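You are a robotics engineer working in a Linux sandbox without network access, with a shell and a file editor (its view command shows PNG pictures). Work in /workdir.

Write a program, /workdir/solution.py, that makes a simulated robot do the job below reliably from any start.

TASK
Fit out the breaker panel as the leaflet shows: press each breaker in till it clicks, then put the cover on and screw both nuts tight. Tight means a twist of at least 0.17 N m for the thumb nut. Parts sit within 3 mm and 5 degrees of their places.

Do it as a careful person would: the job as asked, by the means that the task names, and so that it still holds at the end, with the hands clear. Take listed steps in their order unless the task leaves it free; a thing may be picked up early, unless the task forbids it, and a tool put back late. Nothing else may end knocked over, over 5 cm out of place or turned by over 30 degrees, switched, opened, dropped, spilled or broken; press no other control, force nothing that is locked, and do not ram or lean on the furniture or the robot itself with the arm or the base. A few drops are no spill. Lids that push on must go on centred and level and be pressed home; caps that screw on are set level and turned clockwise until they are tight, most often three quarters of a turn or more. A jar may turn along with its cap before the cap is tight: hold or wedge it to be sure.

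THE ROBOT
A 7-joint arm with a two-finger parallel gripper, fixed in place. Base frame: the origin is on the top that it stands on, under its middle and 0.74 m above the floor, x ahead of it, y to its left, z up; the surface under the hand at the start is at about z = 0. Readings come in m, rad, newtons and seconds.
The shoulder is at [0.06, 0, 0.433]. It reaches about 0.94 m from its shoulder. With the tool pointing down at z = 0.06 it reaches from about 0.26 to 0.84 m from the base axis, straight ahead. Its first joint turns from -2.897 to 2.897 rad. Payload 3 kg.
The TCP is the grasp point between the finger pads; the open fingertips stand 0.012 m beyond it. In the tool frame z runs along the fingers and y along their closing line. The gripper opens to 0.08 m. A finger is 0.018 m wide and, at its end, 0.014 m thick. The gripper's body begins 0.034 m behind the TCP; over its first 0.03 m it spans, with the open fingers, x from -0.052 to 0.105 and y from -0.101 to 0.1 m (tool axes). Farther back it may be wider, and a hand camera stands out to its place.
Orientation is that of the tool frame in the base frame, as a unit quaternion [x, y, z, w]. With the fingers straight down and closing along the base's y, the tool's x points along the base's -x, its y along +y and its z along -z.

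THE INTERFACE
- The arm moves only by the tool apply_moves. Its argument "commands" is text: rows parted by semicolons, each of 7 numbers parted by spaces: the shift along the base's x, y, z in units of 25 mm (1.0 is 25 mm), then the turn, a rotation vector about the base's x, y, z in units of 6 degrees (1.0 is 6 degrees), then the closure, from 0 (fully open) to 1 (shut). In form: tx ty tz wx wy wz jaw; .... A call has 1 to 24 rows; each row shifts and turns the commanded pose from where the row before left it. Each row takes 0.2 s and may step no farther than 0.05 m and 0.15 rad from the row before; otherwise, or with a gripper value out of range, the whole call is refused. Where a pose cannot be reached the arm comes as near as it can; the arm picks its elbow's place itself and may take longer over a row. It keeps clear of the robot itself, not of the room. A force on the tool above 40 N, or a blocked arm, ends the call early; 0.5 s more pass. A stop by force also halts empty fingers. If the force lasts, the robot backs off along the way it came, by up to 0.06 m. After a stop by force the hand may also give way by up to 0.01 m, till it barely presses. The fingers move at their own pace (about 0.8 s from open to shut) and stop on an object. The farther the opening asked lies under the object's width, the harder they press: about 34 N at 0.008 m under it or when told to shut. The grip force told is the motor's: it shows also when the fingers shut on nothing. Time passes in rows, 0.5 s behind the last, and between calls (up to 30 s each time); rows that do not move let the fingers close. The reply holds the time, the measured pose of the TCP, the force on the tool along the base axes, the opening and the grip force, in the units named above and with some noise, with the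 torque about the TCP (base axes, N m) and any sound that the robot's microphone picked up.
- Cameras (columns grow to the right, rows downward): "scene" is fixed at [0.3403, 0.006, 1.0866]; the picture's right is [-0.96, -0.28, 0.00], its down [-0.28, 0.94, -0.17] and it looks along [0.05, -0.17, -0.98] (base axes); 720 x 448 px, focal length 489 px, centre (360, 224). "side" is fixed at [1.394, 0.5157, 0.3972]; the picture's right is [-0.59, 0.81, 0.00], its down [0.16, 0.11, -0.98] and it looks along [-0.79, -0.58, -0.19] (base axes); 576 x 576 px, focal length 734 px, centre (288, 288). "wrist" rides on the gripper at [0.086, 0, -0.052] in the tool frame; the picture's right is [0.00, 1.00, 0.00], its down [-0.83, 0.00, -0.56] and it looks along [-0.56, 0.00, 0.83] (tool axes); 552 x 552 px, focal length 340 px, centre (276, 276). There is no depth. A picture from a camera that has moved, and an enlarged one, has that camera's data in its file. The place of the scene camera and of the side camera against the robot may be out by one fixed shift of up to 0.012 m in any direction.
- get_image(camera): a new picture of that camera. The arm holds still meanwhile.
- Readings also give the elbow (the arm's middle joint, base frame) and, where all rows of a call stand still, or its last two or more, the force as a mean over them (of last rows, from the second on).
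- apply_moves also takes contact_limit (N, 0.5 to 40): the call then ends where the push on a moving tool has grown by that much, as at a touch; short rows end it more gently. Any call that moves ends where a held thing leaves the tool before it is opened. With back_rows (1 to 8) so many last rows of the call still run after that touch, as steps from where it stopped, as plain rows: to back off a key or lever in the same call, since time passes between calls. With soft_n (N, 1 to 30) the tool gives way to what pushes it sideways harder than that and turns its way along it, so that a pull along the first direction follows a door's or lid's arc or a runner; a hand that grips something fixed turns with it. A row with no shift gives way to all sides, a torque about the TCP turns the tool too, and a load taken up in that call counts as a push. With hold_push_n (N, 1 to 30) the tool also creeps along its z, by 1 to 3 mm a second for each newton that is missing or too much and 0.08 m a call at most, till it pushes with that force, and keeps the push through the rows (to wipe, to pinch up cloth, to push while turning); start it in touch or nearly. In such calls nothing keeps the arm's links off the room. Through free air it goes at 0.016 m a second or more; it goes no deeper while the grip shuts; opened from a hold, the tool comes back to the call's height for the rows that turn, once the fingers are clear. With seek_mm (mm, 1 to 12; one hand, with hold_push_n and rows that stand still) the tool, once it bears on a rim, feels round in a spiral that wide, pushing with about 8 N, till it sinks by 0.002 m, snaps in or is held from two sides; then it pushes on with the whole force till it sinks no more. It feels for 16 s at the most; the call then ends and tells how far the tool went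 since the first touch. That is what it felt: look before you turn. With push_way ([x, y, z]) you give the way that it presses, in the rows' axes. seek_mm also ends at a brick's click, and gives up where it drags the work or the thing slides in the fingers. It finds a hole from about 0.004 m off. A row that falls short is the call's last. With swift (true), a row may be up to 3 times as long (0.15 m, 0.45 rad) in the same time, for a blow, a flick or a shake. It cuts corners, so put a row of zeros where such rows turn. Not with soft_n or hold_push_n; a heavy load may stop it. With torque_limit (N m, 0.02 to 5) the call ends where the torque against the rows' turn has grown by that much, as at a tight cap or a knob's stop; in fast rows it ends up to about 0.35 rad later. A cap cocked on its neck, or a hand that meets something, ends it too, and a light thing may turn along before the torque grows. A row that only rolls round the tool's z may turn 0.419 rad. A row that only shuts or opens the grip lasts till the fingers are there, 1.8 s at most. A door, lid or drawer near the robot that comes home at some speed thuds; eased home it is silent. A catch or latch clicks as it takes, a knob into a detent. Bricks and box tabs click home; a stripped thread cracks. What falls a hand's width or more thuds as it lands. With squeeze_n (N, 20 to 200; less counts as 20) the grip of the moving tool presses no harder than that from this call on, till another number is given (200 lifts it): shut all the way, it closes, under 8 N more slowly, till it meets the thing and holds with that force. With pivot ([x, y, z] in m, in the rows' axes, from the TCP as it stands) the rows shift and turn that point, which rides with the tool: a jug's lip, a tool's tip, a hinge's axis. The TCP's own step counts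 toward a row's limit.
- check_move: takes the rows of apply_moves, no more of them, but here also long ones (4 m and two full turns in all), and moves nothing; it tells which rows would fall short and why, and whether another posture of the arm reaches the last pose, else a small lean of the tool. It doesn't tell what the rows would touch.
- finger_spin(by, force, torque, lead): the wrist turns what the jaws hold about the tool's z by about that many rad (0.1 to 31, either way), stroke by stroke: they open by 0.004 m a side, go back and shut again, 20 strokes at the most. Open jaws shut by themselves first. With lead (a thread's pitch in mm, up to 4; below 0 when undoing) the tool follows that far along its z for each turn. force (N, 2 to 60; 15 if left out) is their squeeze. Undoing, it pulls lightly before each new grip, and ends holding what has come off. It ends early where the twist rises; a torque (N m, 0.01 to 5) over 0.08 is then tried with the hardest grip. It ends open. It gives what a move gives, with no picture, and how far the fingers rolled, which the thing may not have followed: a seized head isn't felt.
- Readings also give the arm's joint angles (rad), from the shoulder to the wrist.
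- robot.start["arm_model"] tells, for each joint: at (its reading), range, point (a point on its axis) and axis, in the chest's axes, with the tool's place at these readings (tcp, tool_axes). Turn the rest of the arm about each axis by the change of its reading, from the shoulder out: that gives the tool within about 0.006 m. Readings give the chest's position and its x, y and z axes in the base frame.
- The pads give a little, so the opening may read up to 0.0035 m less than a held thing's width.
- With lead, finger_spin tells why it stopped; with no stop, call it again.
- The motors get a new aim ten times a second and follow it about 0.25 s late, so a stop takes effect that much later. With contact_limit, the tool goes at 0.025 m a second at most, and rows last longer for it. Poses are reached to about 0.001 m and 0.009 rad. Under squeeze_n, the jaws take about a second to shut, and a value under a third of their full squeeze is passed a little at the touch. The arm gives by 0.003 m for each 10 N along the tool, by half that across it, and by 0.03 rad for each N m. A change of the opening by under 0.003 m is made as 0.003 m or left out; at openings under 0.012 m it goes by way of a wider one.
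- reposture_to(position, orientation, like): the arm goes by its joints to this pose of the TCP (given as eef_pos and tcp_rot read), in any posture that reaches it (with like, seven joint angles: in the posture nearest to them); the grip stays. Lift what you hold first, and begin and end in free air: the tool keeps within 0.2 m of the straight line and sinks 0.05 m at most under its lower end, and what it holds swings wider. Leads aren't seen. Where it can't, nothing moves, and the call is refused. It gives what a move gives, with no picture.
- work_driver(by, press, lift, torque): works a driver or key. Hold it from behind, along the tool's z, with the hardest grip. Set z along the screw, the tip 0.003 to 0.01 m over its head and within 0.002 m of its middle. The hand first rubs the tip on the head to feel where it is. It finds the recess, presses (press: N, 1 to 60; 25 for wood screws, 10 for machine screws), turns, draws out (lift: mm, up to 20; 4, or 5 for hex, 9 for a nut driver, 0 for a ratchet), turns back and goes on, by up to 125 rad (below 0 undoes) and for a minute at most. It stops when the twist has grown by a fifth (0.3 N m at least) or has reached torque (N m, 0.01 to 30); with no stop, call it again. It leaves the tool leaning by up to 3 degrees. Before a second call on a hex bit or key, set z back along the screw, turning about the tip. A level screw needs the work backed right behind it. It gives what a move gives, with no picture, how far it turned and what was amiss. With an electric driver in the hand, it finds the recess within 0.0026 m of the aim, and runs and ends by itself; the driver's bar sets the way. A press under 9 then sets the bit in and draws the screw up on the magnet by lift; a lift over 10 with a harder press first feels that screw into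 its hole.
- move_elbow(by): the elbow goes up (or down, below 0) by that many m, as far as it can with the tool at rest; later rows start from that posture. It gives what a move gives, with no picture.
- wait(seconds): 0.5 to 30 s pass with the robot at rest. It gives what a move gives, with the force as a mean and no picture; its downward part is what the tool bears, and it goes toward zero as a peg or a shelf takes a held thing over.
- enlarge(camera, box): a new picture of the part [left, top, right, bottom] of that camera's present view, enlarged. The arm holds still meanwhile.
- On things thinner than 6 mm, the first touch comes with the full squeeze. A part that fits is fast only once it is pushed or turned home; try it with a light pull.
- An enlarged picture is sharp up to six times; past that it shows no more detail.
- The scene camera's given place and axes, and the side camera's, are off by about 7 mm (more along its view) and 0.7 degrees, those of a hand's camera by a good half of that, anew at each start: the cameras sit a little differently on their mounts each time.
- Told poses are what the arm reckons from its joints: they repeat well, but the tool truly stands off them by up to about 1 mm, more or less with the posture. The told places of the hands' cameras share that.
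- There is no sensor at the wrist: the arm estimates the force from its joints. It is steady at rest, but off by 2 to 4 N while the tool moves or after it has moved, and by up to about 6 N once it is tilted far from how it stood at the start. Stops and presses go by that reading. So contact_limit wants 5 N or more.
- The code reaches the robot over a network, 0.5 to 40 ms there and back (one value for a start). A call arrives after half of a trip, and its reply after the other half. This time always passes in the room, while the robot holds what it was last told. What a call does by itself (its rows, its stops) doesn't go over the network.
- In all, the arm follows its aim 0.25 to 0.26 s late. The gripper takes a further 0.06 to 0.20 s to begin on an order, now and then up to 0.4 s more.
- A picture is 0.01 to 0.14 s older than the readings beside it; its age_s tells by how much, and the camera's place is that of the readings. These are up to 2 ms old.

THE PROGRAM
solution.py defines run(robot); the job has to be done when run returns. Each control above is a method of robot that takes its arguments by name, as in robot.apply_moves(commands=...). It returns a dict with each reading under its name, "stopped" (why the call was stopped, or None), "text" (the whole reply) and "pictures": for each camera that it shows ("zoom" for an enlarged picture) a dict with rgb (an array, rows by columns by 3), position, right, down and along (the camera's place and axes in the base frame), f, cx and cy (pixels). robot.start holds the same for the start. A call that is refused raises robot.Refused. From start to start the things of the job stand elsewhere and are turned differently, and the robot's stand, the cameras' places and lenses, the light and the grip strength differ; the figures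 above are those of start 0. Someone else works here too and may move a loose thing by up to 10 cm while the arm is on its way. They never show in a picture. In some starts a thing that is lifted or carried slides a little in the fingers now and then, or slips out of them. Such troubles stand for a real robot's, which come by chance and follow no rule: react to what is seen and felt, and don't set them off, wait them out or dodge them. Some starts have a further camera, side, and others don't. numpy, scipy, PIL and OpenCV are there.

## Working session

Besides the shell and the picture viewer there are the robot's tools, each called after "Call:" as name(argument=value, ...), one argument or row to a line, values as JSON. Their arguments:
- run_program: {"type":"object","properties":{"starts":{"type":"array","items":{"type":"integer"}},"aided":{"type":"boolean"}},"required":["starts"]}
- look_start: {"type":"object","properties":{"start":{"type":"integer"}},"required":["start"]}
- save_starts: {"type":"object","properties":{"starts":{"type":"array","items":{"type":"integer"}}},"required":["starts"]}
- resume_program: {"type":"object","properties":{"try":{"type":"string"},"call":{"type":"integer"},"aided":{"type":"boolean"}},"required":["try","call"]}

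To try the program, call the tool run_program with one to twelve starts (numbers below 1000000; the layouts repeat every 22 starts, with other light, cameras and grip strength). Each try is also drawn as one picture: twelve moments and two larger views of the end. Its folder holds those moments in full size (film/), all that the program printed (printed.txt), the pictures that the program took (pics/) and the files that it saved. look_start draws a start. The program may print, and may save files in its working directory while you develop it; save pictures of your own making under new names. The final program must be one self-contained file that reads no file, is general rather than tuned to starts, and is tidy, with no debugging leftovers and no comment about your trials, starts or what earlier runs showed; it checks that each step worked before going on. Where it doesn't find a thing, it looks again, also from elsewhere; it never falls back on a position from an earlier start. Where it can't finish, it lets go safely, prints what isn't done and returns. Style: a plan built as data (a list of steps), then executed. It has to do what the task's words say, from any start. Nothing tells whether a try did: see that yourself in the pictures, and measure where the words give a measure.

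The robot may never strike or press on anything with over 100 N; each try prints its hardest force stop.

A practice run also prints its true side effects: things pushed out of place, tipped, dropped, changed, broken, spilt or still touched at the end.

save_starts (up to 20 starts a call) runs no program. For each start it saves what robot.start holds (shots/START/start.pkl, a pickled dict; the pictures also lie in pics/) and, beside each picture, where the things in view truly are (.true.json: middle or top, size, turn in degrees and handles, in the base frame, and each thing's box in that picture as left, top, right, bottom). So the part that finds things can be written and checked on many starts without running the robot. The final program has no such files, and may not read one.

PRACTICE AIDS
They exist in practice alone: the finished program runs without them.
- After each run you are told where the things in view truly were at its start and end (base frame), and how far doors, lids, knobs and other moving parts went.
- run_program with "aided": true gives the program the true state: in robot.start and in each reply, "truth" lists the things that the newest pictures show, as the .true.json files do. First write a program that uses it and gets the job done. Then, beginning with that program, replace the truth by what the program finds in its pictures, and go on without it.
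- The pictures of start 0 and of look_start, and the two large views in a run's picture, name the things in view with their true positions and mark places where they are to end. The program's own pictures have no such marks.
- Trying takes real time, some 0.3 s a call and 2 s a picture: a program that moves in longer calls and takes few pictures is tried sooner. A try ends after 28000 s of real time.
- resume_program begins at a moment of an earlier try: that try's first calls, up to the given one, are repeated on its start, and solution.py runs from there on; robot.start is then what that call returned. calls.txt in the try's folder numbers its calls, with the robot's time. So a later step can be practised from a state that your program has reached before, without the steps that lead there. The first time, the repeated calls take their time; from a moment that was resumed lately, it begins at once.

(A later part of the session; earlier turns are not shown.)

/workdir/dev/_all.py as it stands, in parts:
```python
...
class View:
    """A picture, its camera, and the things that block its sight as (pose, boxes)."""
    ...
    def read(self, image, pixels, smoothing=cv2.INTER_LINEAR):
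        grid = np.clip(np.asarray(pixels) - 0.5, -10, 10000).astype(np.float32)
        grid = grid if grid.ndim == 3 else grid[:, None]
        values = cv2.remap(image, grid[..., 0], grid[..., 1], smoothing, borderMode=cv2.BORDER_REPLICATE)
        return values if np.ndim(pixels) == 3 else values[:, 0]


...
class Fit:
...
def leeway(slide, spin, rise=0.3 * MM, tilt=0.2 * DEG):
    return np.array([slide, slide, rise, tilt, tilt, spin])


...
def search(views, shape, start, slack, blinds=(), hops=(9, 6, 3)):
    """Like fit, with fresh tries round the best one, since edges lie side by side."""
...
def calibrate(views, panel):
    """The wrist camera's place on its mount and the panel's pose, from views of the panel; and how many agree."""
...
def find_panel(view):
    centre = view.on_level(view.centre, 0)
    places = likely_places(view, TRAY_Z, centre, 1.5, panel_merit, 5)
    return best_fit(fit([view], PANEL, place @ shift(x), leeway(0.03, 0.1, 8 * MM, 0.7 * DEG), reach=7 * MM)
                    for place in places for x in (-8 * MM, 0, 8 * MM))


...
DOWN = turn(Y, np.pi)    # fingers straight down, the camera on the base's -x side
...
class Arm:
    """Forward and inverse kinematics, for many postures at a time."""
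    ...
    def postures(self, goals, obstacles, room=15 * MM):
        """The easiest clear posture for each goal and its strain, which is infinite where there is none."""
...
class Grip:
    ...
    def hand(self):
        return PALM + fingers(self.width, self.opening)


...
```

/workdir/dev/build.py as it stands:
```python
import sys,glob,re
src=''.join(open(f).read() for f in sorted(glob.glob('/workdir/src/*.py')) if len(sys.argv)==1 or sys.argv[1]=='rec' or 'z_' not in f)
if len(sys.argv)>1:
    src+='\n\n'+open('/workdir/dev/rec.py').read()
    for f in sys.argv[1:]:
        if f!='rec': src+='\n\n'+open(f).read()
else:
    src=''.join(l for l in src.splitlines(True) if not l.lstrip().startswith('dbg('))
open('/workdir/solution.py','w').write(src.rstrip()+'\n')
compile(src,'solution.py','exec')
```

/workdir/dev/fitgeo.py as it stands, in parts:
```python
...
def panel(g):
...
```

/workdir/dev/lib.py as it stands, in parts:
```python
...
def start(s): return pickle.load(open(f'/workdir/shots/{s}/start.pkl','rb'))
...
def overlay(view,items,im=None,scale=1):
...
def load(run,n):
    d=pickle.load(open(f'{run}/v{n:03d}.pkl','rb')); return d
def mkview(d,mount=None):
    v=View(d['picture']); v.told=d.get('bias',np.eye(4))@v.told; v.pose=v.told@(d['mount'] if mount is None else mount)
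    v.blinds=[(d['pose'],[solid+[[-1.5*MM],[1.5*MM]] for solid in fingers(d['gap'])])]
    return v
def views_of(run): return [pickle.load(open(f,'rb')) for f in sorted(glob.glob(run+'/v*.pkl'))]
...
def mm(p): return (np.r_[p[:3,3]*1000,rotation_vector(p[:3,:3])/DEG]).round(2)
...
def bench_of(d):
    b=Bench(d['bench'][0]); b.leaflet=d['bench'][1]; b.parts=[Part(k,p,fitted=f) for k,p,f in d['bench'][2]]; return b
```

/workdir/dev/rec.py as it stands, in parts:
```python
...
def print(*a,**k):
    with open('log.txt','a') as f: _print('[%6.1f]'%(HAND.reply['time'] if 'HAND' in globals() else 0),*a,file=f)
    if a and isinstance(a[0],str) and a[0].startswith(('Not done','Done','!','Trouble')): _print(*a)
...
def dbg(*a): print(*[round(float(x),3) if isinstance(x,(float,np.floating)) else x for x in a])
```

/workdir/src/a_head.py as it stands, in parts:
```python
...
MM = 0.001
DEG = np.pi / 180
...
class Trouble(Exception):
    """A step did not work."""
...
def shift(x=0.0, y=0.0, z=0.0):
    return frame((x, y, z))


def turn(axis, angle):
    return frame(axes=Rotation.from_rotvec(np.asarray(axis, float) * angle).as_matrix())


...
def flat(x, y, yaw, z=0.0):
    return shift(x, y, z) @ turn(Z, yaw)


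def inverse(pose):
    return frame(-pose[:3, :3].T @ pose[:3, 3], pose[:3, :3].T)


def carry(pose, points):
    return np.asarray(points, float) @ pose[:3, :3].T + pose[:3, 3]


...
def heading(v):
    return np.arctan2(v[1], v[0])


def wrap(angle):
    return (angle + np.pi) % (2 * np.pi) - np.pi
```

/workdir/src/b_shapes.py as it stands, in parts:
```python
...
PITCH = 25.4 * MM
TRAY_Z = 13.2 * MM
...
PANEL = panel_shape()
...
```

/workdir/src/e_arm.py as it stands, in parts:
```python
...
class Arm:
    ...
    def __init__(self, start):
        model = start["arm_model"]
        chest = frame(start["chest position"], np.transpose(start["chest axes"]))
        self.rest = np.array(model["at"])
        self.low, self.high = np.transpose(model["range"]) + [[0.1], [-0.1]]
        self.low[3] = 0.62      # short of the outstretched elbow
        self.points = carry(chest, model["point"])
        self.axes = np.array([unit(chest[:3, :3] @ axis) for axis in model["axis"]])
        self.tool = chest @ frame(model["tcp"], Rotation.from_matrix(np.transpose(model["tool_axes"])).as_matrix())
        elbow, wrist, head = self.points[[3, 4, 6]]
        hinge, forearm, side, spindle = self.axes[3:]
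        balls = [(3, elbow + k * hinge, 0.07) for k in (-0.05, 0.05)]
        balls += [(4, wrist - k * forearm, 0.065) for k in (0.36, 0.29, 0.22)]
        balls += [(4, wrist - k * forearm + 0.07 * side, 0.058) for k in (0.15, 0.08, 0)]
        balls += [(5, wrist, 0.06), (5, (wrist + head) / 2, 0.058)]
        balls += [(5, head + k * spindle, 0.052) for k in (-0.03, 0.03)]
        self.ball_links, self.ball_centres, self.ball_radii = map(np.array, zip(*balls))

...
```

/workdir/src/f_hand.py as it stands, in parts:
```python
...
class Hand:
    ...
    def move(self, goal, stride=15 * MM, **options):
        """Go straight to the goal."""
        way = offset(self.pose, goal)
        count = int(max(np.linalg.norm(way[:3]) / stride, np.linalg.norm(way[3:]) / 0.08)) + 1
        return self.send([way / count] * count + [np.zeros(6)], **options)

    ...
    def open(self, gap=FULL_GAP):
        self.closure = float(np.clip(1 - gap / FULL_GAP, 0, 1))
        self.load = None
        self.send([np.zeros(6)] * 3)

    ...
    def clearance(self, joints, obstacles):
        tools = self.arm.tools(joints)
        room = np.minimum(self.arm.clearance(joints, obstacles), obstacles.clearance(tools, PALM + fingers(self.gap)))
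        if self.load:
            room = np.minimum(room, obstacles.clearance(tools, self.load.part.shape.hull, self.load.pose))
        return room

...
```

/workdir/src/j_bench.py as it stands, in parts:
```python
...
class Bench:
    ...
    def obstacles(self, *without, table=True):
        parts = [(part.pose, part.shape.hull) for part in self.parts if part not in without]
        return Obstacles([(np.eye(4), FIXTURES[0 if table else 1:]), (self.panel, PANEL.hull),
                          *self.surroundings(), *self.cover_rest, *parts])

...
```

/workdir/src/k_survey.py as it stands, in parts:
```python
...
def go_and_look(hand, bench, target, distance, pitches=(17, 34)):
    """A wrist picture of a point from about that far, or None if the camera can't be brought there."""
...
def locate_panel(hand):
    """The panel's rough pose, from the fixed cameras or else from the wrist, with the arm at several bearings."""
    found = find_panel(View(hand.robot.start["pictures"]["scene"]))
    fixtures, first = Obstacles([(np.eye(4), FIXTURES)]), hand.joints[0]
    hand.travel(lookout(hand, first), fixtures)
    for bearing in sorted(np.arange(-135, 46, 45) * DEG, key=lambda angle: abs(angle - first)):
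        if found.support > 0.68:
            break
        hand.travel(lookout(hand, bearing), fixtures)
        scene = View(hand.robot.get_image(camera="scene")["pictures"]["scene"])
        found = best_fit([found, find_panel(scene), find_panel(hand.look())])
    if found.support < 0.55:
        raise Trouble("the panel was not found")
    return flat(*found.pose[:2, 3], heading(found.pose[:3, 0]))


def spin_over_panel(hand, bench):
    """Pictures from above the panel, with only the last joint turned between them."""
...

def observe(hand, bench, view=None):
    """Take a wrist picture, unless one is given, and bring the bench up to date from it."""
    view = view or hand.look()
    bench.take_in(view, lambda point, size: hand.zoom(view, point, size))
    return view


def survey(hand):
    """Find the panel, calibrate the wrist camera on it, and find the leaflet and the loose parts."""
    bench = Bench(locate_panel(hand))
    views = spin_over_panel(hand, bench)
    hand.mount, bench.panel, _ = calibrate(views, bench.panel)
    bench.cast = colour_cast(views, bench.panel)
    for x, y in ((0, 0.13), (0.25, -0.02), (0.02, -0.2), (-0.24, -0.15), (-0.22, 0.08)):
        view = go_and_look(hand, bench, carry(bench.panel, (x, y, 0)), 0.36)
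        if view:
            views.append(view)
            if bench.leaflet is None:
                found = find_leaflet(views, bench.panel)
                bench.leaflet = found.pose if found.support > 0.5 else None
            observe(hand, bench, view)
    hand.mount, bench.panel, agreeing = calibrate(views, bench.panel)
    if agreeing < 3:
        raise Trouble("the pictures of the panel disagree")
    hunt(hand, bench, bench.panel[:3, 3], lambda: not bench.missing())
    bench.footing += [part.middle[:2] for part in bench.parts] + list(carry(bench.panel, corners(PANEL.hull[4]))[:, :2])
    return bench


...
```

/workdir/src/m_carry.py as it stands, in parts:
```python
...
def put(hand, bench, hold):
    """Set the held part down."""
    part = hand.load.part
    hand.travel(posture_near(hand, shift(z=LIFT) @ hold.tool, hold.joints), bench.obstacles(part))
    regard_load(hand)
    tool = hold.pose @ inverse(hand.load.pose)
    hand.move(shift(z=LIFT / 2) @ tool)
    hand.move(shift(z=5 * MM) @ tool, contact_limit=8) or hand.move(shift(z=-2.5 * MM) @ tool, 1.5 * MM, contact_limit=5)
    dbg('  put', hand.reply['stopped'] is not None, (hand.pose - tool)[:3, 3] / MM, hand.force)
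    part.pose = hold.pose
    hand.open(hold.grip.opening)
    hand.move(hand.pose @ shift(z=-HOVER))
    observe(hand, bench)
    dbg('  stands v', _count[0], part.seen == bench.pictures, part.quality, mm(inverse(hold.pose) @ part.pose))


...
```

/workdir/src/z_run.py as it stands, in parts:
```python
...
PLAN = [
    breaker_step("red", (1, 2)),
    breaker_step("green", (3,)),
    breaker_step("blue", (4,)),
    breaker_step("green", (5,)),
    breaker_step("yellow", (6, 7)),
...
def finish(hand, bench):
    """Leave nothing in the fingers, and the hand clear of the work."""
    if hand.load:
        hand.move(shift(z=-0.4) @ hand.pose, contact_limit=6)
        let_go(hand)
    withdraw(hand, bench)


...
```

Call:
run_program(
  starts=[2,6,7,10],
  aided=true,
)

```text
start 2: the program ran to its end; ended at 64 s after 40 calls; force stops 0; side effects: none; picture: runs/020_start2/film.png
truly, at the start (base frame, m): panel cover middle [0.037, -0.271, 0.03], turned 94.0 degrees; red double breaker middle [0.614, -0.152, 0.025], turned 23.0 degrees; green breaker middle [0.534, -0.036, 0.012], turned 59.0 degrees; blue breaker middle [0.645, -0.053, 0.012], turned -165.0 degrees; green breaker middle [0.617, -0.392, 0.012], turned -137.0 degrees; yellow double breaker middle [0.508, -0.333, 0.025], turned -121.0 degrees; blue breaker middle [0.361, 0.029, 0.012], turned -62.0 degrees; thumb nut middle [0.551, -0.227, 0.007], turned 175.0 degrees; thumb nut middle [0.453, -0.196, 0.007], turned 45.0 degrees; panel leaflet middle [0.32, -0.514, 0.133], turned 180.0 degrees; cover rest middle [0.037, -0.271, 0.009], turned -176.0 degrees
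truly, at the end (base frame, m): panel cover middle [0.037, -0.271, 0.03], turned 94.0 degrees; red double breaker middle [0.614, -0.152, 0.025], turned 23.0 degrees; green breaker middle [0.534, -0.036, 0.012], turned 59.0 degrees; blue breaker middle [0.645, -0.053, 0.012], turned -165.0 degrees; green breaker middle [0.617, -0.392, 0.012], turned -137.0 degrees; yellow double breaker middle [0.508, -0.333, 0.025], turned -121.0 degrees; blue breaker middle [0.361, 0.029, 0.012], turned -62.0 degrees; thumb nut middle [0.551, -0.227, 0.007], turned 175.0 degrees; thumb nut middle [0.453, -0.196, 0.007], turned 45.0 degrees; panel leaflet middle [0.32, -0.514, 0.133], turned 180.0 degrees; ridge cap middle [0.774, -0.4, 0.013], turned -90.0 degrees; chimney roof middle [0.844, -0.4, 0.018], turned -90.0 degrees
Not done: the whole job, as the pictures of the panel disagree.

start 6: the program ran to its end; ended at 373 s after 236 calls; force stops 0; side effects: none; picture: runs/020_start6/film.png
truly, at the start (base frame, m): panel cover middle [0.321, 0.024, 0.03], turned 112.0 degrees; red double breaker middle [0.73, 0.313, 0.025], turned 61.0 degrees; green breaker middle [0.852, 0.23, 0.012], turned -74.0 degrees; blue breaker middle [0.66, 0.208, 0.037], turned 169.0 degrees; green breaker middle [0.64, 0.385, 0.012], turned 178.0 degrees; yellow double breaker middle [0.721, 0.16, 0.025], turned 135.0 degrees; blue breaker middle [0.446, 0.362, 0.012], turned -117.0 degrees; thumb nut middle [0.393, 0.275, 0.007], turned 19.0 degrees; thumb nut middle [0.409, 0.2, 0.007], turned 7.0 degrees; cover rest middle [0.321, 0.024, 0.009], turned -158.0 degrees; panel leaflet middle [0.731, -0.066, 0.133], turned -135.0 degrees
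truly, at the end (base frame, m): panel cover middle [0.321, 0.024, 0.03], turned 112.0 degrees; red double breaker middle [0.581, 0.163, 0.051], turned -135.0 degrees; green breaker middle [0.852, 0.23, 0.012], turned -74.0 degrees; blue breaker middle [0.66, 0.208, 0.037], turned 169.0 degrees; green breaker middle [0.626, 0.377, 0.037], turned -59.0 degrees; yellow double breaker middle [0.721, 0.16, 0.025], turned 135.0 degrees; blue breaker middle [0.446, 0.362, 0.012], turned -117.0 degrees; thumb nut middle [0.393, 0.275, 0.007], turned 19.0 degrees; thumb nut middle [0.409, 0.2, 0.007], turned 7.0 degrees; ridge cap middle [0.972, 0.335, 0.013], turned -45.0 degrees; chimney roof middle [1.021, 0.384, 0.018], turned -45.0 degrees
Trouble with the red breaker in slot 1 and 2: the red part slipped out of the fingers.
Trouble with the green breaker in slot 3: its place is out of reach in this grip.
Trouble with the green breaker in slot 3: its place is out of reach in this grip.
Trouble with the green breaker in slot 3: its place is out of reach in this grip.
Trouble with the green breaker in slot 3: its place is out of reach in this grip.
Trouble with the green breaker in slot 3: its place is out of reach in this grip.
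Not done: the green breaker in slot 3, the blue breaker in slot 4, the green breaker in slot 5, the yellow breaker in slot 6 and 7, the blue breaker in slot 8, the cover, the front nut, the back nut.

start 7: the program ran to its end; ended at 281 s after 183 calls; force stops 0; side effects: none; picture: runs/020_start7/film.png
truly, at the start (base frame, m): panel cover middle [0.194, -0.267, 0.03], turned 96.0 degrees; red double breaker middle [0.644, -0.015, 0.025], turned 3.0 degrees; green breaker middle [0.396, -0.046, 0.012], turned 117.0 degrees; blue breaker middle [0.697, -0.145, 0.012], turned 68.0 degrees; green breaker middle [0.502, -0.021, 0.012], turned 108.0 degrees; yellow double breaker middle [0.623, -0.344, 0.025], turned 22.0 degrees; blue breaker middle [0.731, -0.355, 0.012], turned -174.0 degrees; thumb nut middle [0.583, -0.174, 0.007], turned 80.0 degrees; thumb nut middle [0.595, -0.238, 0.007], turned 141.0 degrees
truly, at the end (base frame, m): panel cover middle [0.194, -0.267, 0.03], turned 96.0 degrees; red double breaker middle [0.476, -0.245, 0.051], turned 180.0 degrees; green breaker middle [0.331, -0.013, 0.037], turned -57.0 degrees; blue breaker middle [0.697, -0.145, 0.012], turned 68.0 degrees; green breaker middle [0.502, -0.021, 0.012], turned 108.0 degrees; yellow double breaker middle [0.623, -0.344, 0.025], turned 22.0 degrees; blue breaker middle [0.731, -0.355, 0.012], turned -174.0 degrees; thumb nut middle [0.583, -0.174, 0.007], turned 80.0 degrees; thumb nut middle [0.595, -0.238, 0.007], turned 141.0 degrees; cover rest middle [0.195, -0.267, 0.009], turned -174.0 degrees; bonnet nut middle [-0.015, -0.14, 0.006], turned 0.0 degrees; blue cartridge middle [-0.015, -0.225, 0.027], turned -110.0 degrees
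Trouble with the green breaker in slot 3: the green part slipped out of the fingers.
Trouble with the green breaker in slot 3: its place is out of reach in this grip.
Trouble with the green breaker in slot 3: its place is out of reach in this grip.
Trouble with the green breaker in slot 3: its place is out of reach in this grip.
Trouble with the green breaker in slot 3: its place is out of reach in this grip.
Not done: the green breaker in slot 3, the blue breaker in slot 4, the green breaker in slot 5, the yellow breaker in slot 6 and 7, the blue breaker in slot 8, the cover, the front nut, the back nut.

start 10: the program ran to its end; ended at 311 s after 210 calls; force stops 1, the hardest at 40 N; side effects: none; picture: runs/020_start10/film.png
truly, at the start (base frame, m): panel cover middle [0.299, -0.055, 0.03], turned 132.0 degrees; red double breaker middle [0.69, 0.399, 0.025], turned 161.0 degrees; green breaker middle [0.484, 0.401, 0.012], turned -175.0 degrees; blue breaker middle [0.777, 0.271, 0.012], turned -166.0 degrees; green breaker middle [0.6, 0.457, 0.012], turned 147.0 degrees; yellow double breaker middle [0.343, 0.154, 0.025], turned 98.0 degrees; blue breaker middle [0.705, 0.194, 0.012], turned -108.0 degrees; thumb nut middle [0.54, 0.329, 0.007], turned 119.0 degrees; thumb nut middle [0.507, -0.073, 0.007], turned -104.0 degrees
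truly, at the end (base frame, m): panel cover middle [0.299, -0.055, 0.03], turned 132.0 degrees; red double breaker middle [0.581, 0.163, 0.051], turned -135.0 degrees; green breaker middle [0.401, 0.325, 0.037], turned -20.0 degrees; blue breaker middle [0.777, 0.271, 0.012], turned -166.0 degrees; green breaker middle [0.6, 0.457, 0.012], turned 147.0 degrees; yellow double breaker middle [0.343, 0.154, 0.025], turned 98.0 degrees; blue breaker middle [0.705, 0.194, 0.012], turned -108.0 degrees; thumb nut middle [0.54, 0.329, 0.007], turned 119.0 degrees; cover rest middle [0.299, -0.055, 0.009], turned -138.0 degrees
Trouble with the green breaker in slot 3: its place is out of reach in this grip.
Trouble with the green breaker in slot 3: its place is out of reach in this grip.
Trouble with the green breaker in slot 3: its place is out of reach in this grip.
Trouble with the green breaker in slot 3: its place is out of reach in this grip.
Trouble with the green breaker in slot 3: its place is out of reach in this grip.
Not done: the green breaker in slot 3, the blue breaker in slot 4, the green breaker in slot 5, the yellow breaker in slot 6 and 7, the blue breaker in slot 8, the cover, the front nut, the back nut.
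```

```bash
cd /workdir && cut -c1-250 runs/020_start10/log.txt | head -48; echo; grep -B6 -A12 "slipped" runs/020_start6/log.txt | cut -c1-330
```

```text
[  57.5] missing []
[  57.5] pick red w 0.044 lean 19.917 cost 1.405 at [0.6905 0.3991 0.0248]
[  69.3]   hover v 20 False 0.602 [0. 0. 0. 0. 0. 0.]
[  72.0] pick red w 0.044 lean 19.998 cost 1.386 at [0.6954 0.3101 0.0247]
[  79.4]   hover v 24 True 0.662 [ 0.   -0.22 -0.7  -0.03 -0.    0.01]
[  85.9]   shut 0.044 41.9 [-0.5 -1.2 -1.2] [-0.23 -0.44 -0.04 -0.1   0.11 -0.05]
[  88.0]   in hand v 25 0.965 196 [ 0.49  0.46 -0.37  0.34 -0.28  0.2 ] gap 0.044 [-0.4 -0.5 -2.9]
[  92.3]   in hand v 26 0.99 195 [-0.05 -0.13  0.   -0.17 -0.06 -0.16] gap 0.044 [-4.4 -1.7 -8.4]
[  95.0]    [apply_moves t=96.8] stopped in row 6: the force on the tool changed by as much as was asked; the commanded pose now lies on the row's line, as far along as the tool got STOPPED [-4.6, -1.5, -5.5]
[  97.9]   put False [-0.1267  0.1454 -0.2107] [-4.4 -1.5 -5.5]
[ 101.1]   stands v 27 True 0.715 [ 0.18  0.61 -0.97  0.04 -0.01  0.02]
[ 101.1] pick red w 0.044 lean 0.039 cost 0.0 at [0.3889 0.2912 0.0366]
[ 111.7]   hover v 28 True 0.704 [ 0.49 -0.53 -0.32  0.01  0.01 -0.05]
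[ 119.4]   shut 0.044 41.7 [-0.3 -0.4 -1.8] [ 0.24  0.3   0.16  0.35  0.26 -0.26]
[ 121.5]   in hand v 29 0.718 348 [-0.69  0.3  -0.55 -0.26 -0.25  0.34] gap 0.044 [-0.4  0.6 -3.6]
[ 128.5]   in hand v 30 0.692 347 [ 0.22 -0.06 -0.12  0.06 -0.35  0.02] gap 0.044 [-0.7 -0.3 -3.1]
[ 128.5]   panel 0.975 436 [-0.35 -0.18  0.13  0.07  0.01 -0.04]
[ 134.0]   in hand v 31 0.723 348 [ 0.06  0.05 -0.07 -0.06  0.3  -0.07] gap 0.044 [-0.3 -0.4 -2.8]
[ 134.0]   panel 0.935 355 [ 0.61  0.24 -0.05 -0.03  0.04 -0.02]
[ 135.7]    [apply_moves t=137.4] stopped in row 6: the force on the tool changed by as much as was asked; the commanded pose now lies on the row's line, as far along as the tool got STOPPED [-0.1, 0.3, -2.8]
[ 138.5]   touch 1.373 [-0.1  0.2 -2.7]
[ 143.1]    [apply_moves t=144.0] heard: snap  [-6.1, -2.8, 17.3]
[ 144.0]   pressed True 0.173 [-6.1 -2.8 17.3]
[ 150.4] after red v 32 0.911 292 [ 0.   -0.09  0.57 -0.08  0.17 -0.09]
[ 150.4] pick green w 0.044 lean 30.001 cost 1.605 at [0.485  0.4023 0.0114]
[ 160.5]   hover v 34 True 0.677 [ 0.61 -0.91  0.11  0.15  0.    0.  ]
[ 169.1]   shut 0.043 41.4 [-0.2 -2.1  0.9] [ 0.17  0.51 -0.22 -0.04  0.02 -0.35]
[ 171.2]   in hand v 35 0.969 104 [-0.57  0.25  0.26  0.07  0.21  0.4 ] gap 0.043 [ 1.  -1.3 -1. ]
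[ 175.6]   in hand v 36 1.0 103 [ 0.36  0.14 -0.24  0.06 -0.31  0.17] gap 0.043 [-3.8 -0.7 -5.1]
[ 178.3]    [apply_moves t=180.1] stopped in row 6: the force on the tool changed by as much as was asked; the commanded pose now lies on the row's line, as far along as the tool got STOPPED [-4.9, 0.5, -2.9]
[ 181.2]   put False [ 0.9758  0.4745 -0.4227] [-4.8  0.5 -3. ]
[ 184.4]   stands v 37 True 0.67 [ 0.36  1.08 -1.32 -0.02  0.03 -0.23]
[ 184.4] pick green w 0.044 lean 0.038 cost 0.0 at [0.4005 0.3232 0.0363]
[ 191.5]   hover v 38 True 0.733 [ 0.32 -0.4  -0.01  0.03  0.04  0.05]
[ 198.2]   shut 0.043 41.9 [-0.9  0.1 -1. ] [-0.15 -0.27 -0.4   0.13  0.17 -0.03]
[ 200.3]   in hand v 39 0.929 304 [ 0.6   0.33 -0.36 -0.04 -0.37 -0.02] gap 0.043 [-1.3 -0.3 -1.8]
[ 200.3] Trouble with the green breaker in slot 3: its place is out of reach in this grip.
[ 205.1]   in hand v 40 0.928 304 [-0.01 -0.01  0.01 -0.02 -0.   -0.05] gap 0.043 [-0.9  0.  -1.4]
[ 207.8]    [apply_moves t=209.5] stopped in row 6: the force on the tool changed by as much as was asked; the commanded pose now lies on the row's line, as far along as the tool got STOPPED [-1.8, -0.6, -0.4]
[ 210.6]   put False [ 0.8032 -0.0059  0.5473] [-1.7 -0.5 -0.5]
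[ 213.8]   stands v 41 True 0.734 [ 0.17 -0.49  0.04  0.02  0.04 -0.13]
[ 213.8] pick green w 0.044 lean 0.122 cost 0.0 at [0.4007 0.3222 0.0363]
[ 216.3]   hover v 42 True 0.736 [0.03 0.01 0.02 0.02 0.04 0.03]
[ 223.0]   shut 0.043 41.9 [-0.3 -0.3 -0.2] [ 0.23 -0.73  0.36 -0.02 -0.32 -0.11]
[ 225.1]   in hand v 43 0.925 305 [ 0.34  0.31 -0.95  0.09  0.18  0.04] gap 0.043 [-1.  -0.5 -2.1]
[ 225.1] Trouble with the green breaker in slot 3: its place is out of reach in this grip.
[ 230.0]   in hand v 44 0.93 305 [-0.    0.01  0.01  0.01  0.   -0.  ] gap 0.043 [-1.2  0.  -1.3]
[ 232.7]    [apply_moves t=234.1] stopped in row 5: the force on the tool changed by as much as was asked; the commanded pose now lies on the row's line, as far along as the tool got STOPPED [-1.3, -0.3, -0.5]

[  87.0]   put False [-0.4186  0.1862  0.6622] [ 0.5 -0.6 -1.2]
[  90.1]   stands v 21 True 0.713 [-0.45 -0.38  0.25  0.05 -0.02  0.01]
[  90.1] pick red w 0.044 lean 30.023 cost 1.296 at [0.2945 0.2379 0.0246]
[  99.1]   hover v 22 True 0.709 [-0.57  0.6   0.18 -0.05  0.06  0.01]
[ 107.6]   shut 0.044 52.4 [ 2.   0.2 -0.1] [-0.44  0.39 -0.03 -0.1   0.08  0.09]
[ 107.6]    [apply_moves t=110.0] stopped in row 8: the held thing left the tool; the commanded pose is now the measured one STOPPED [0.9, 1.6, -0.3]
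[ 111.2] Trouble with the red breaker in slot 1 and 2: the red part slipped out of the fingers.
[ 123.2] pick red w 0.044 lean 29.995 cost 1.311 at [0.2969 0.2392 0.025 ]
[ 133.7]   hover v 25 True 0.705 [-1.07  0.25 -0.94  0.04  0.02  0.03]
[ 141.3]   shut 0.044 51.8 [2.7 0.3 0.7] [-0.74  0.33 -0.1   0.11 -0.07  0.3 ]
[ 143.4]   in hand v 26 1.0 174 [-0.2   0.14  0.25  0.05  0.14  0.15] gap 0.044 [ 0.7  0.6 -3.6]
[ 151.3]   in hand v 27 1.0 174 [-0.06  0.03  0.02  0.04  0.    0.1 ] gap 0.044 [-0.1  1.6 -2.5]
[ 154.1]    [apply_moves t=156.1] stopped in row 7: the force on the tool changed by as much as was asked; the commanded pose now lies on the row's line, as far along as the tool got STOPPED [-0.2, 0.5, 0.1]
[ 157.2]   put False [ 0.9145  0.8439 -0.8498] [-0.2  0.6  0.2]
[ 160.5]   stands v 28 True 0.707 [ 0.41  0.43 -1.07 -0.02 -0.02  0.07]
[ 160.5] pick red w 0.044 lean 0.034 cost 0.042 at [0.2951 0.2377 0.036 ]
[ 168.3]   hover v 29 True 0.747 [0.71 0.85 0.37 0.06 0.02 0.04]
[ 175.6]   shut 0.043 51.6 [1.4 1.  0.4] [-0.68 -0.34 -0.32  0.06 -0.14  0.28]
[ 177.7]   in hand v 30 0.857 351 [ 0.48  0.15  0.1   0.04 -0.07 -0.04] gap 0.043 [-0.3 -0.2 -3.7]
```

```bash
cd /workdir && cat > dev/t.py <<'EOF'
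exec(open('/workdir/dev/lib.py').read())
d=load('runs/020_start10',39); b=bench_of(d); arm=Arm(start(10))
for sl in (1.5,3,4,5,6.5,8):
  for yaw in (0,np.pi):
    tool=b.panel@shift((sl-4.5)*PITCH,0,TRAY_Z)@shift(z=.0655)@turn(Z,yaw)@DOWN
    q,st=arm.postures([tool],b.obstacles()); print(sl,yaw,q,st,arm.clearance(q,b.obstacles()))
print(d['load'],PLAN[1].seat)
tool=b.panel@PLAN[1].seat@inverse(d['load'][0]); print(tool, arm.postures([tool],b.obstacles()))
EOF
python3 dev/t.py; tail -22 runs/020_start10/log.txt | cut -c1-200 | grep -A3 -B3 limit
```

```text
1.5 0 [[-0.007  0.708  0.253  2.134 -0.49   0.353 -3.274]] [inf] [0.009]
1.5 3.141592653589793 [[ 0.455  0.685 -0.12   2.15   0.245  0.317 -0.655]] [inf] [0.009]
3 0 [[-0.051  0.659  0.242  2.246 -0.539  0.289 -3.264]] [inf] [0.013]
3 3.141592653589793 [[ 0.43   0.637 -0.116  2.265  0.283  0.251 -0.723]] [inf] [0.013]
4 0 [[-0.083  0.629  0.233  2.315 -0.582  0.248 -3.251]] [0.056] [0.025]
4 3.141592653589793 [[ 0.177  0.602  0.045  2.345 -0.129  0.195 -0.443]] [0.001] [0.025]
5 0 [[-0.108  0.602  0.215  2.38  -0.623  0.207 -3.243]] [0.045] [0.042]
5 3.141592653589793 [[ 0.143  0.576  0.045  2.414 -0.157  0.152 -0.449]] [0.001] [0.042]
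6.5 0 [[-0.14   0.564  0.176  2.47  -0.693  0.146 -3.228]] [0.026] [0.039]
6.5 3.141592653589793 [[ 0.09   0.542  0.037  2.511 -0.209  0.089 -0.455]] [0.001] [0.039]
8 0 [[-0.172  0.534  0.127  2.547 -0.798  0.089 -3.193]] [0.01] [0.035]
8 3.141592653589793 [[ 0.01   0.516  0.026  2.593 -0.369  0.033 -0.382]] [0.001] [0.035]
(array([[ 1.   , -0.   , -0.   ,  0.   ],
       [-0.   , -1.   ,  0.   ,  0.   ],
       [-0.   ,  0.   , -1.   ,  0.066],
       [ 0.   ,  0.   ,  0.   ,  1.   ]]), 'green', 0.044) [[ 1.     0.     0.    -0.038]
 [ 0.     1.     0.     0.   ]
 [ 0.     0.     1.     0.013]
 [ 0.     0.     0.     1.   ]]
[[-0.708 -0.706  0.002  0.554]
 [-0.706  0.708  0.001  0.137]
 [-0.002 -0.001 -1.     0.079]
 [ 0.     0.     0.     1.   ]] (array([[ 0.43 ,  0.637, -0.116,  2.265,  0.283,  0.251, -0.723]]), array([inf]))
[ 297.5]   shut 0.043 41.8 [-0.9 -0.2  0.1] [ 0.51 -0.11  0.5  -0.01  0.12  0.22]
[ 299.6]   in hand v 55 0.967 305 [-0.24  0.33 -0.94  0.01 -0.11 -0.39] gap 0.043 [-1.4  0.1 -2.9]
[ 299.6] Trouble with the green breaker in slot 3: its place is out of reach in this grip.
[ 299.6]    [apply_moves t=302.6] stopped in row 4: the force on the tool passed its limit at 40 N (the readings are from after the stop); the commanded pose is now the measured one STOPPED [-1.1, 0.1
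[ 310.6] Not done: the green breaker in slot 3, the blue breaker in slot 4, the green breaker in slot 5, the yellow breaker in slot 6 and 7, the blue breaker in slot 8, the cover, the front nut, the b
```

```bash
cd /workdir && cat > dev/t.py <<'EOF'
exec(open('/workdir/dev/lib.py').read())
for s in (10,14,0):
    arm=Arm(start(s)); print(carry(inverse(arm.tool),arm.points).round(3)); print((arm.axes@arm.tool[:3,:3]).round(2)); 
print(np.c_[carry(inverse(arm.tool),arm.ball_centres),arm.ball_radii,arm.ball_links].round(3)); print(arm.low,arm.high)
EOF
python3 dev/t.py | tail -30; cat runs/020_start2/log.txt | cut -c1-200
```

```text
 [-0.25 -0.54  0.81]
 [-0.91  0.42 -0.  ]
 [-0.    0.    1.  ]]
[[ 0.06   0.421 -0.145]
 [ 0.06   0.421 -0.145]
 [ 0.065  0.458 -0.459]
 [ 0.054  0.377 -0.469]
 [ 0.012  0.087 -0.207]
 [ 0.012  0.087 -0.207]
 [ 0.    -0.    -0.1  ]]
[[ 0.    0.   -1.  ]
 [-0.99  0.14 -0.  ]
 [ 0.02  0.12 -0.99]
 [-0.99  0.14 -0.  ]
 [-0.08 -0.58  0.81]
 [-0.99  0.14 -0.  ]
 [-0.    0.    1.  ]]
[[ 0.103  0.37  -0.469  0.07   3.   ]
 [ 0.004  0.384 -0.469  0.07   3.   ]
 [ 0.042  0.297 -0.498  0.065  4.   ]
 [ 0.037  0.256 -0.441  0.065  4.   ]
 [ 0.031  0.215 -0.385  0.065  4.   ]
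 [-0.044  0.184 -0.328  0.058  4.   ]
 [-0.05   0.144 -0.272  0.058  4.   ]
 [-0.057  0.097 -0.207  0.058  4.   ]
 [ 0.012  0.087 -0.207  0.06   5.   ]
 [ 0.006  0.044 -0.154  0.058  5.   ]
 [ 0.    -0.    -0.13   0.052  5.   ]
 [ 0.    -0.    -0.07   0.052  5.   ]]
[-2.762 -1.628 -2.762  0.62  -2.762 -0.476 -3.548] [2.762 1.628 2.762 2.937 2.762 3.024 1.977]
[  61.5] Not done: the whole job, as the pictures of the panel disagree.
```

View /workdir/runs/020_start10/film.png

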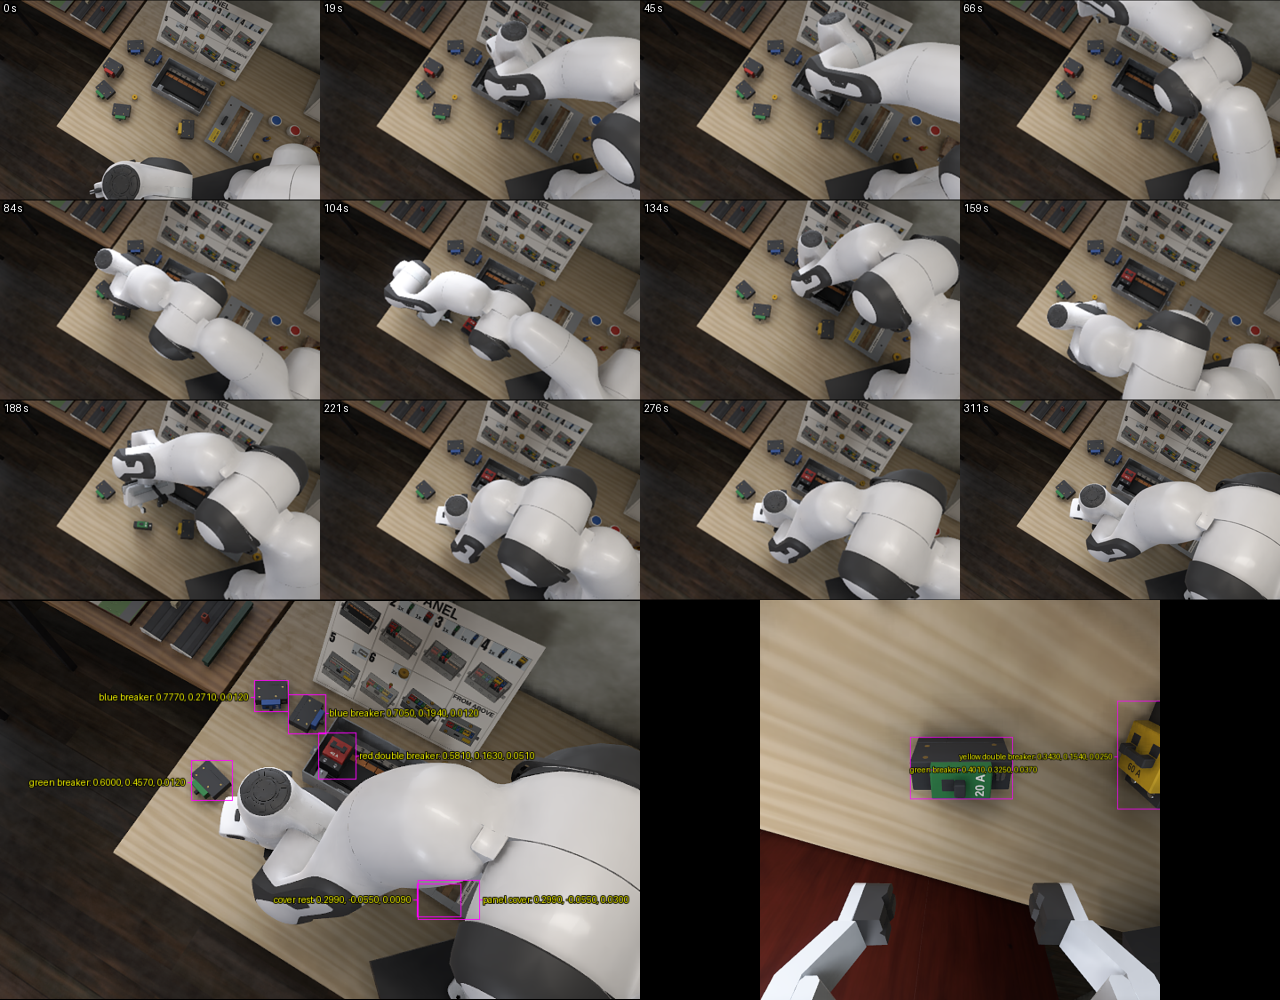

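```bash
cd /workdir && python3 - <<'EOF'
def sub(f,a,b,n=1):
    s=open(f).read(); assert s.count(a)>=1,(f,a); open(f,'w').write(s.replace(a,b,n))
sub('/workdir/src/e_arm.py','''        elbow, wrist, head = self.points[[3, 4, 6]]
        hinge, forearm, side, spindle = self.axes[3:]
''','''        elbow, wrist, flange = self.points[[3, 4, 6]]
        hinge, forearm, side, spindle = self.axes[3:]
        head = flange + (wrist - flange) @ spindle * spindle
''')
sub('/workdir/src/e_arm.py','for k in (-0.03, 0.03)]','for k in (-0.04, 0.03)]')
EOF
cat > dev/t.py <<'EOF'
exec(open('/workdir/dev/lib.py').read())
D=views_of('runs/020_start2'); ims=[]
for i,d in enumerate(D):
    v=mkview(d)
    if v.focal>400: continue
    b=bench_of(d) if d['bench'] else None
    f=search([v],PANEL,b.panel,leeway(0.03,0.1,0.012,1*DEG)) if b else None
    print(i+1,f and (f.support,f.points,mm(f.pose)),mm(d['mount']))
    ims.append(cv2.resize(overlay(v,[(PANEL,f.pose)] if f else []),(400,400),interpolation=cv2.INTER_AREA))
while len(ims)%4: ims.append(0*ims[0])
cv2.imwrite('v/a.png',np.vstack([np.hstack(ims[i:i+4]) for i in range(0,len(ims),4)]))
EOF
python3 dev/t.py
```

```text
1 (np.float32(0.41781256), 771, array([ 282.71, -242.68,  -11.18,   -0.98,   -1.64,  179.87])) [0. 0. 0. 0. 0. 0.]
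2 (np.float32(0.37464598), 899, array([ 293.88, -228.68,   -7.72,    0.42,   -1.8 ,  179.65])) [0. 0. 0. 0. 0. 0.]
3 (np.float32(0.31791002), 712, array([ 272.45, -218.93,   -1.13,    0.57,   -3.9 ,  179.73])) [0. 0. 0. 0. 0. 0.]
4 (np.float32(0.3857392), 950, array([ 289.4 , -218.13,   -5.47,   -1.05,    0.85,  179.82])) [0. 0. 0. 0. 0. 0.]
5 (np.float32(0.72454256), 600, array([ 282.01, -216.11,  -27.31,    0.1 ,    1.04,  179.69])) [0. 0. 0. 0. 0. 0.]
8 (np.float32(0.36548376), 334, array([ 287.08, -221.55,   -9.99,   -0.26,   -0.16,  179.47])) [0. 0. 0. 0. 0. 0.]
9 (np.float32(0.4386726), 451, array([ 289.72, -223.26,  -17.29,    0.15,    0.5 ,  179.68])) [0. 0. 0. 0. 0. 0.]
12 (np.float32(0.44309926), 315, array([ 296.65, -211.31,   -5.76,   -0.22,   -1.07,  179.7 ])) [0. 0. 0. 0. 0. 0.]
17 (np.float32(0.66647065), 389, array([ 297.24, -225.82,  -34.83,   -1.68,    3.01,  179.89])) [0. 0. 0. 0. 0. 0.]
```

View /workdir/v/a.png

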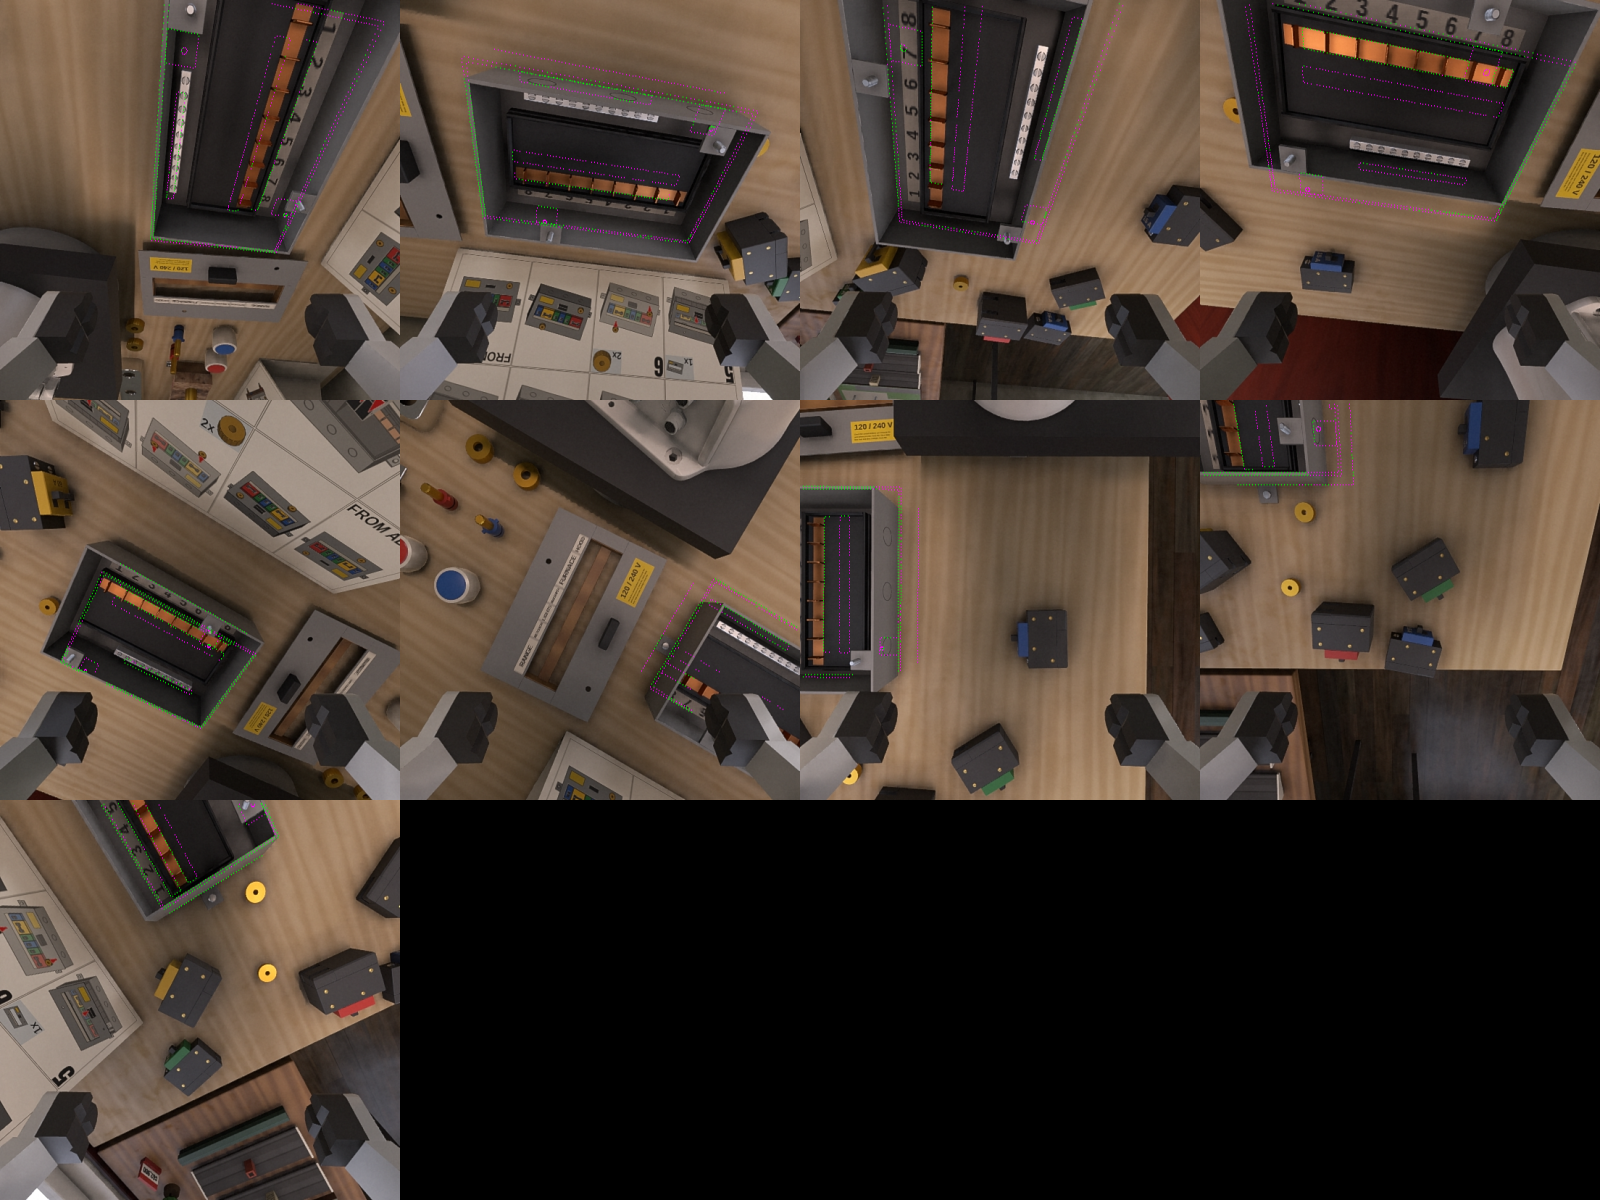

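```bash
cd /workdir && cat > dev/t.py <<'EOF'
exec(open('/workdir/dev/lib.py').read())
D=views_of('runs/020_start2')
print(mm(D[0]['bench'][0]))
for i in (0,1,2,3,4):
    t=time.time(); f=find_panel(mkview(D[i])); print(i,f.support,f.points,mm(f.pose),time.time()-t)
for s in range(22):
    v=View(start(s)['pictures']['scene']); f=find_panel(v); print(s,round(f.support,2),f.points,mm(f.pose))
EOF
python3 dev/t.py
```

```text
[ 288.16 -220.95    0.      0.      0.    179.6 ]
0 0.5812193 708 [ 304.59 -247.18    8.5    -0.69   -2.51  179.85] 4.225588083267212
1 0.7812603 848 [ 303.59 -242.12    7.51   -0.51    0.27  179.75] 5.136518239974976
2 0.73520845 615 [ 244.08 -243.37    9.84    0.41   -0.73  179.81] 4.804642915725708
3 0.6728586 801 [ 297.4  -248.83    7.41    2.22    0.42  179.83] 5.293952703475952
4 0.9111483 710 [ 299.92 -247.      9.12    0.36    0.61  179.73] 5.1433186531066895
0 0.88 318 [ 347.13 -300.38   -5.59   -0.05   -0.13 -179.99]
1 0.73 304 [ 598.44  197.14   -3.26    0.14    0.03 -135.46]
2 0.77 275 [ 288.16 -220.95   -9.09    0.04   -0.98  179.59]
3 0.9 397 [ 303.03 -295.77    0.59    0.06   -0.02  180.  ]
4 0.78 321 [ 533.08  184.01    5.04    0.02   -0.32 -134.81]
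5 0.73 283 [ 525.81  109.66    0.03    0.04    0.07 -135.32]
6 0.8 331 [ 541.55  112.64  -11.78    0.16   -0.23 -134.93]
7 0.83 355 [ 409.98 -242.7     1.48   -0.52    0.52  179.51]
8 0.45 336 [1071.09  416.98   -5.5     0.26    0.72  135.18]
9 0.92 359 [298.86 448.76 -13.17  -0.07   0.3  -89.88]
10 0.88 343 [ 529.91  118.17   -2.69    0.08   -0.08 -134.63]
11 0.86 373 [308.89 266.94  -6.41   0.21  -0.13 -89.64]
12 0.76 277 [271.42 469.2   -4.11   0.08  -0.02 -90.49]
13 0.77 295 [ 294.59 -288.89   -9.44   -0.41    0.52 -179.02]
14 0.86 356 [ 364.61 -289.76   -9.13    0.37    0.06 -179.35]
15 0.87 338 [ 364.23 -303.      2.51    0.06    0.45  179.52]
16 0.86 286 [ 496.35 -233.46  -10.15    0.01    0.1   179.94]
17 0.81 244 [ 514.35  159.4     2.97    0.15   -0.18 -134.19]
18 0.9 354 [ 228.53 -308.16   -4.96    0.17    0.19  179.86]
19 0.91 379 [ 522.28  183.26  -14.12   -0.54    0.6  -135.21]
20 0.76 291 [ 297.5  -296.87  -12.02   -0.05   -0.03  179.83]
21 0.56 354 [ 536.1   110.99   -3.12    0.28    0.08 -134.72]
```

```bash
cd /workdir && python3 - <<'EOF'
def sub(f,a,b,n=1):
    s=open(f).read(); assert s.count(a)>=1,(f,a); open(f,'w').write(s.replace(a,b,n))
f='/workdir/src/k_survey.py'
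sub(f,'''    return flat(*found.pose[:2, 3], heading(found.pose[:3, 0]))
''','''    return levelled(found.pose)
''')
sub(f,'''def observe(hand, bench, view=None):''','''def meet_panel(hand, bench):
    """Find the panel with the wrist camera and calibrate that on it; gives the pictures."""
    for distance in (0.4, 0.33, 0.46):
        view = go_and_look(hand, bench, bench.panel[:3, 3], distance)
        found = find_panel(view) if view else Fit(bench.panel)
        dbg('far look', found.support, mm(inverse(bench.panel) @ found.pose))
        if found.support > 0.6:
            bench.panel = levelled(found.pose)
            views = [view, *spin_over_panel(hand, bench)]
            mount, panel, agreeing = calibrate(views, bench.panel)
            if agreeing >= 3:
                hand.mount, bench.panel = mount, panel
                return views
    raise Trouble("the pictures of the panel disagree")


def observe(hand, bench, view=None):''')
sub(f,'''    views = spin_over_panel(hand, bench)
    hand.mount, bench.panel, _ = calibrate(views, bench.panel)
''','''    views = meet_panel(hand, bench)
''')
sub(f,'''    hand.mount, bench.panel, agreeing = calibrate(views, bench.panel)
    if agreeing < 3:
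        raise Trouble("the pictures of the panel disagree")
''','''    hand.mount, bench.panel, agreeing = calibrate(views, bench.panel)
    dbg('calibrated', agreeing, mm(hand.mount), mm(bench.panel))
''')
sub('/workdir/src/a_head.py','''def wrap(angle):
    return (angle + np.pi) % (2 * np.pi) - np.pi
''','''def levelled(pose, z=0.0):
    return flat(*pose[:2, 3], heading(pose[:3, 0]), z)
''')
sub('/workdir/src/z_run.py','hand.move(shift(z=-0.4) @ hand.pose, contact_limit=6)','hand.move(shift(z=-0.4) @ hand.pose, 2 * MM, contact_limit=6)')
sub('/workdir/src/m_carry.py',"hand.move(shift(z=5 * MM) @ tool, contact_limit=8) or hand.move(shift(z=-2.5 * MM) @ tool, 1.5 * MM, contact_limit=5)\n    dbg('  put', hand.reply['stopped'] is not None,","if not hand.move(shift(z=5 * MM) @ tool, 4 * MM, contact_limit=8):\n        hand.move(shift(z=-2.5 * MM) @ tool, 1.5 * MM, contact_limit=5)\n    dbg('  put',")
EOF
grep -n "wrap(" src/*.py; python3 dev/build.py rec
cat > dev/sumlog.py <<'EOF'
import sys,re,glob
for r in sorted(glob.glob('/workdir/runs/%s_*'%sys.argv[1]),key=lambda r:int(r.split('start')[1])):
    L=open(r+'/log.txt').read().splitlines(); print('==',r.split('/')[-1],len([l for l in L if '] pick' in l]),'picks')
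    for l in L:
        show=any(k in l for k in('Trouble','Not done','slid?','limit at 40','out of reach','heard: ','sought','Refused','blocked','left the tool')) and not ('heard: snap ' in l and '|' not in l)
        if 'hover v' in l and ('False' in l): show=True
        if 'stands v' in l and ('False' in l): show=True
        if 'missing' in l and '[]' not in l: show=True
        m=re.search(r'in hand v \d+ (\S+) \d+ \[([^\]]*)\]',l)
        if m:
            a=[abs(float(x)) for x in m[2].split()]
            if float(m[1])<.62 or max(a[:3])>1.6 or max(a[3:])>1.6: show=True
        m=re.search(r'after \w+ v \d+ (\S+) \d+ \[([^\]]*)\]',l)
        if m:
            a=[abs(float(x)) for x in m[2].split()]
            if float(m[1])<.65 or max(a[:3])>1.3 or max(a[3:])>1.3: show=True
        m=re.search(r'(nut touch|  touch|laid) (\S+)',l)
        if m and float(m[2])>{'nut touch':7,'  touch':3,'laid':1.5}[m[1]]: show=True
        if show: print(l[:int(sys.argv[2]) if len(sys.argv)>2 else 190])
EOF
```

```text
(no output)
```

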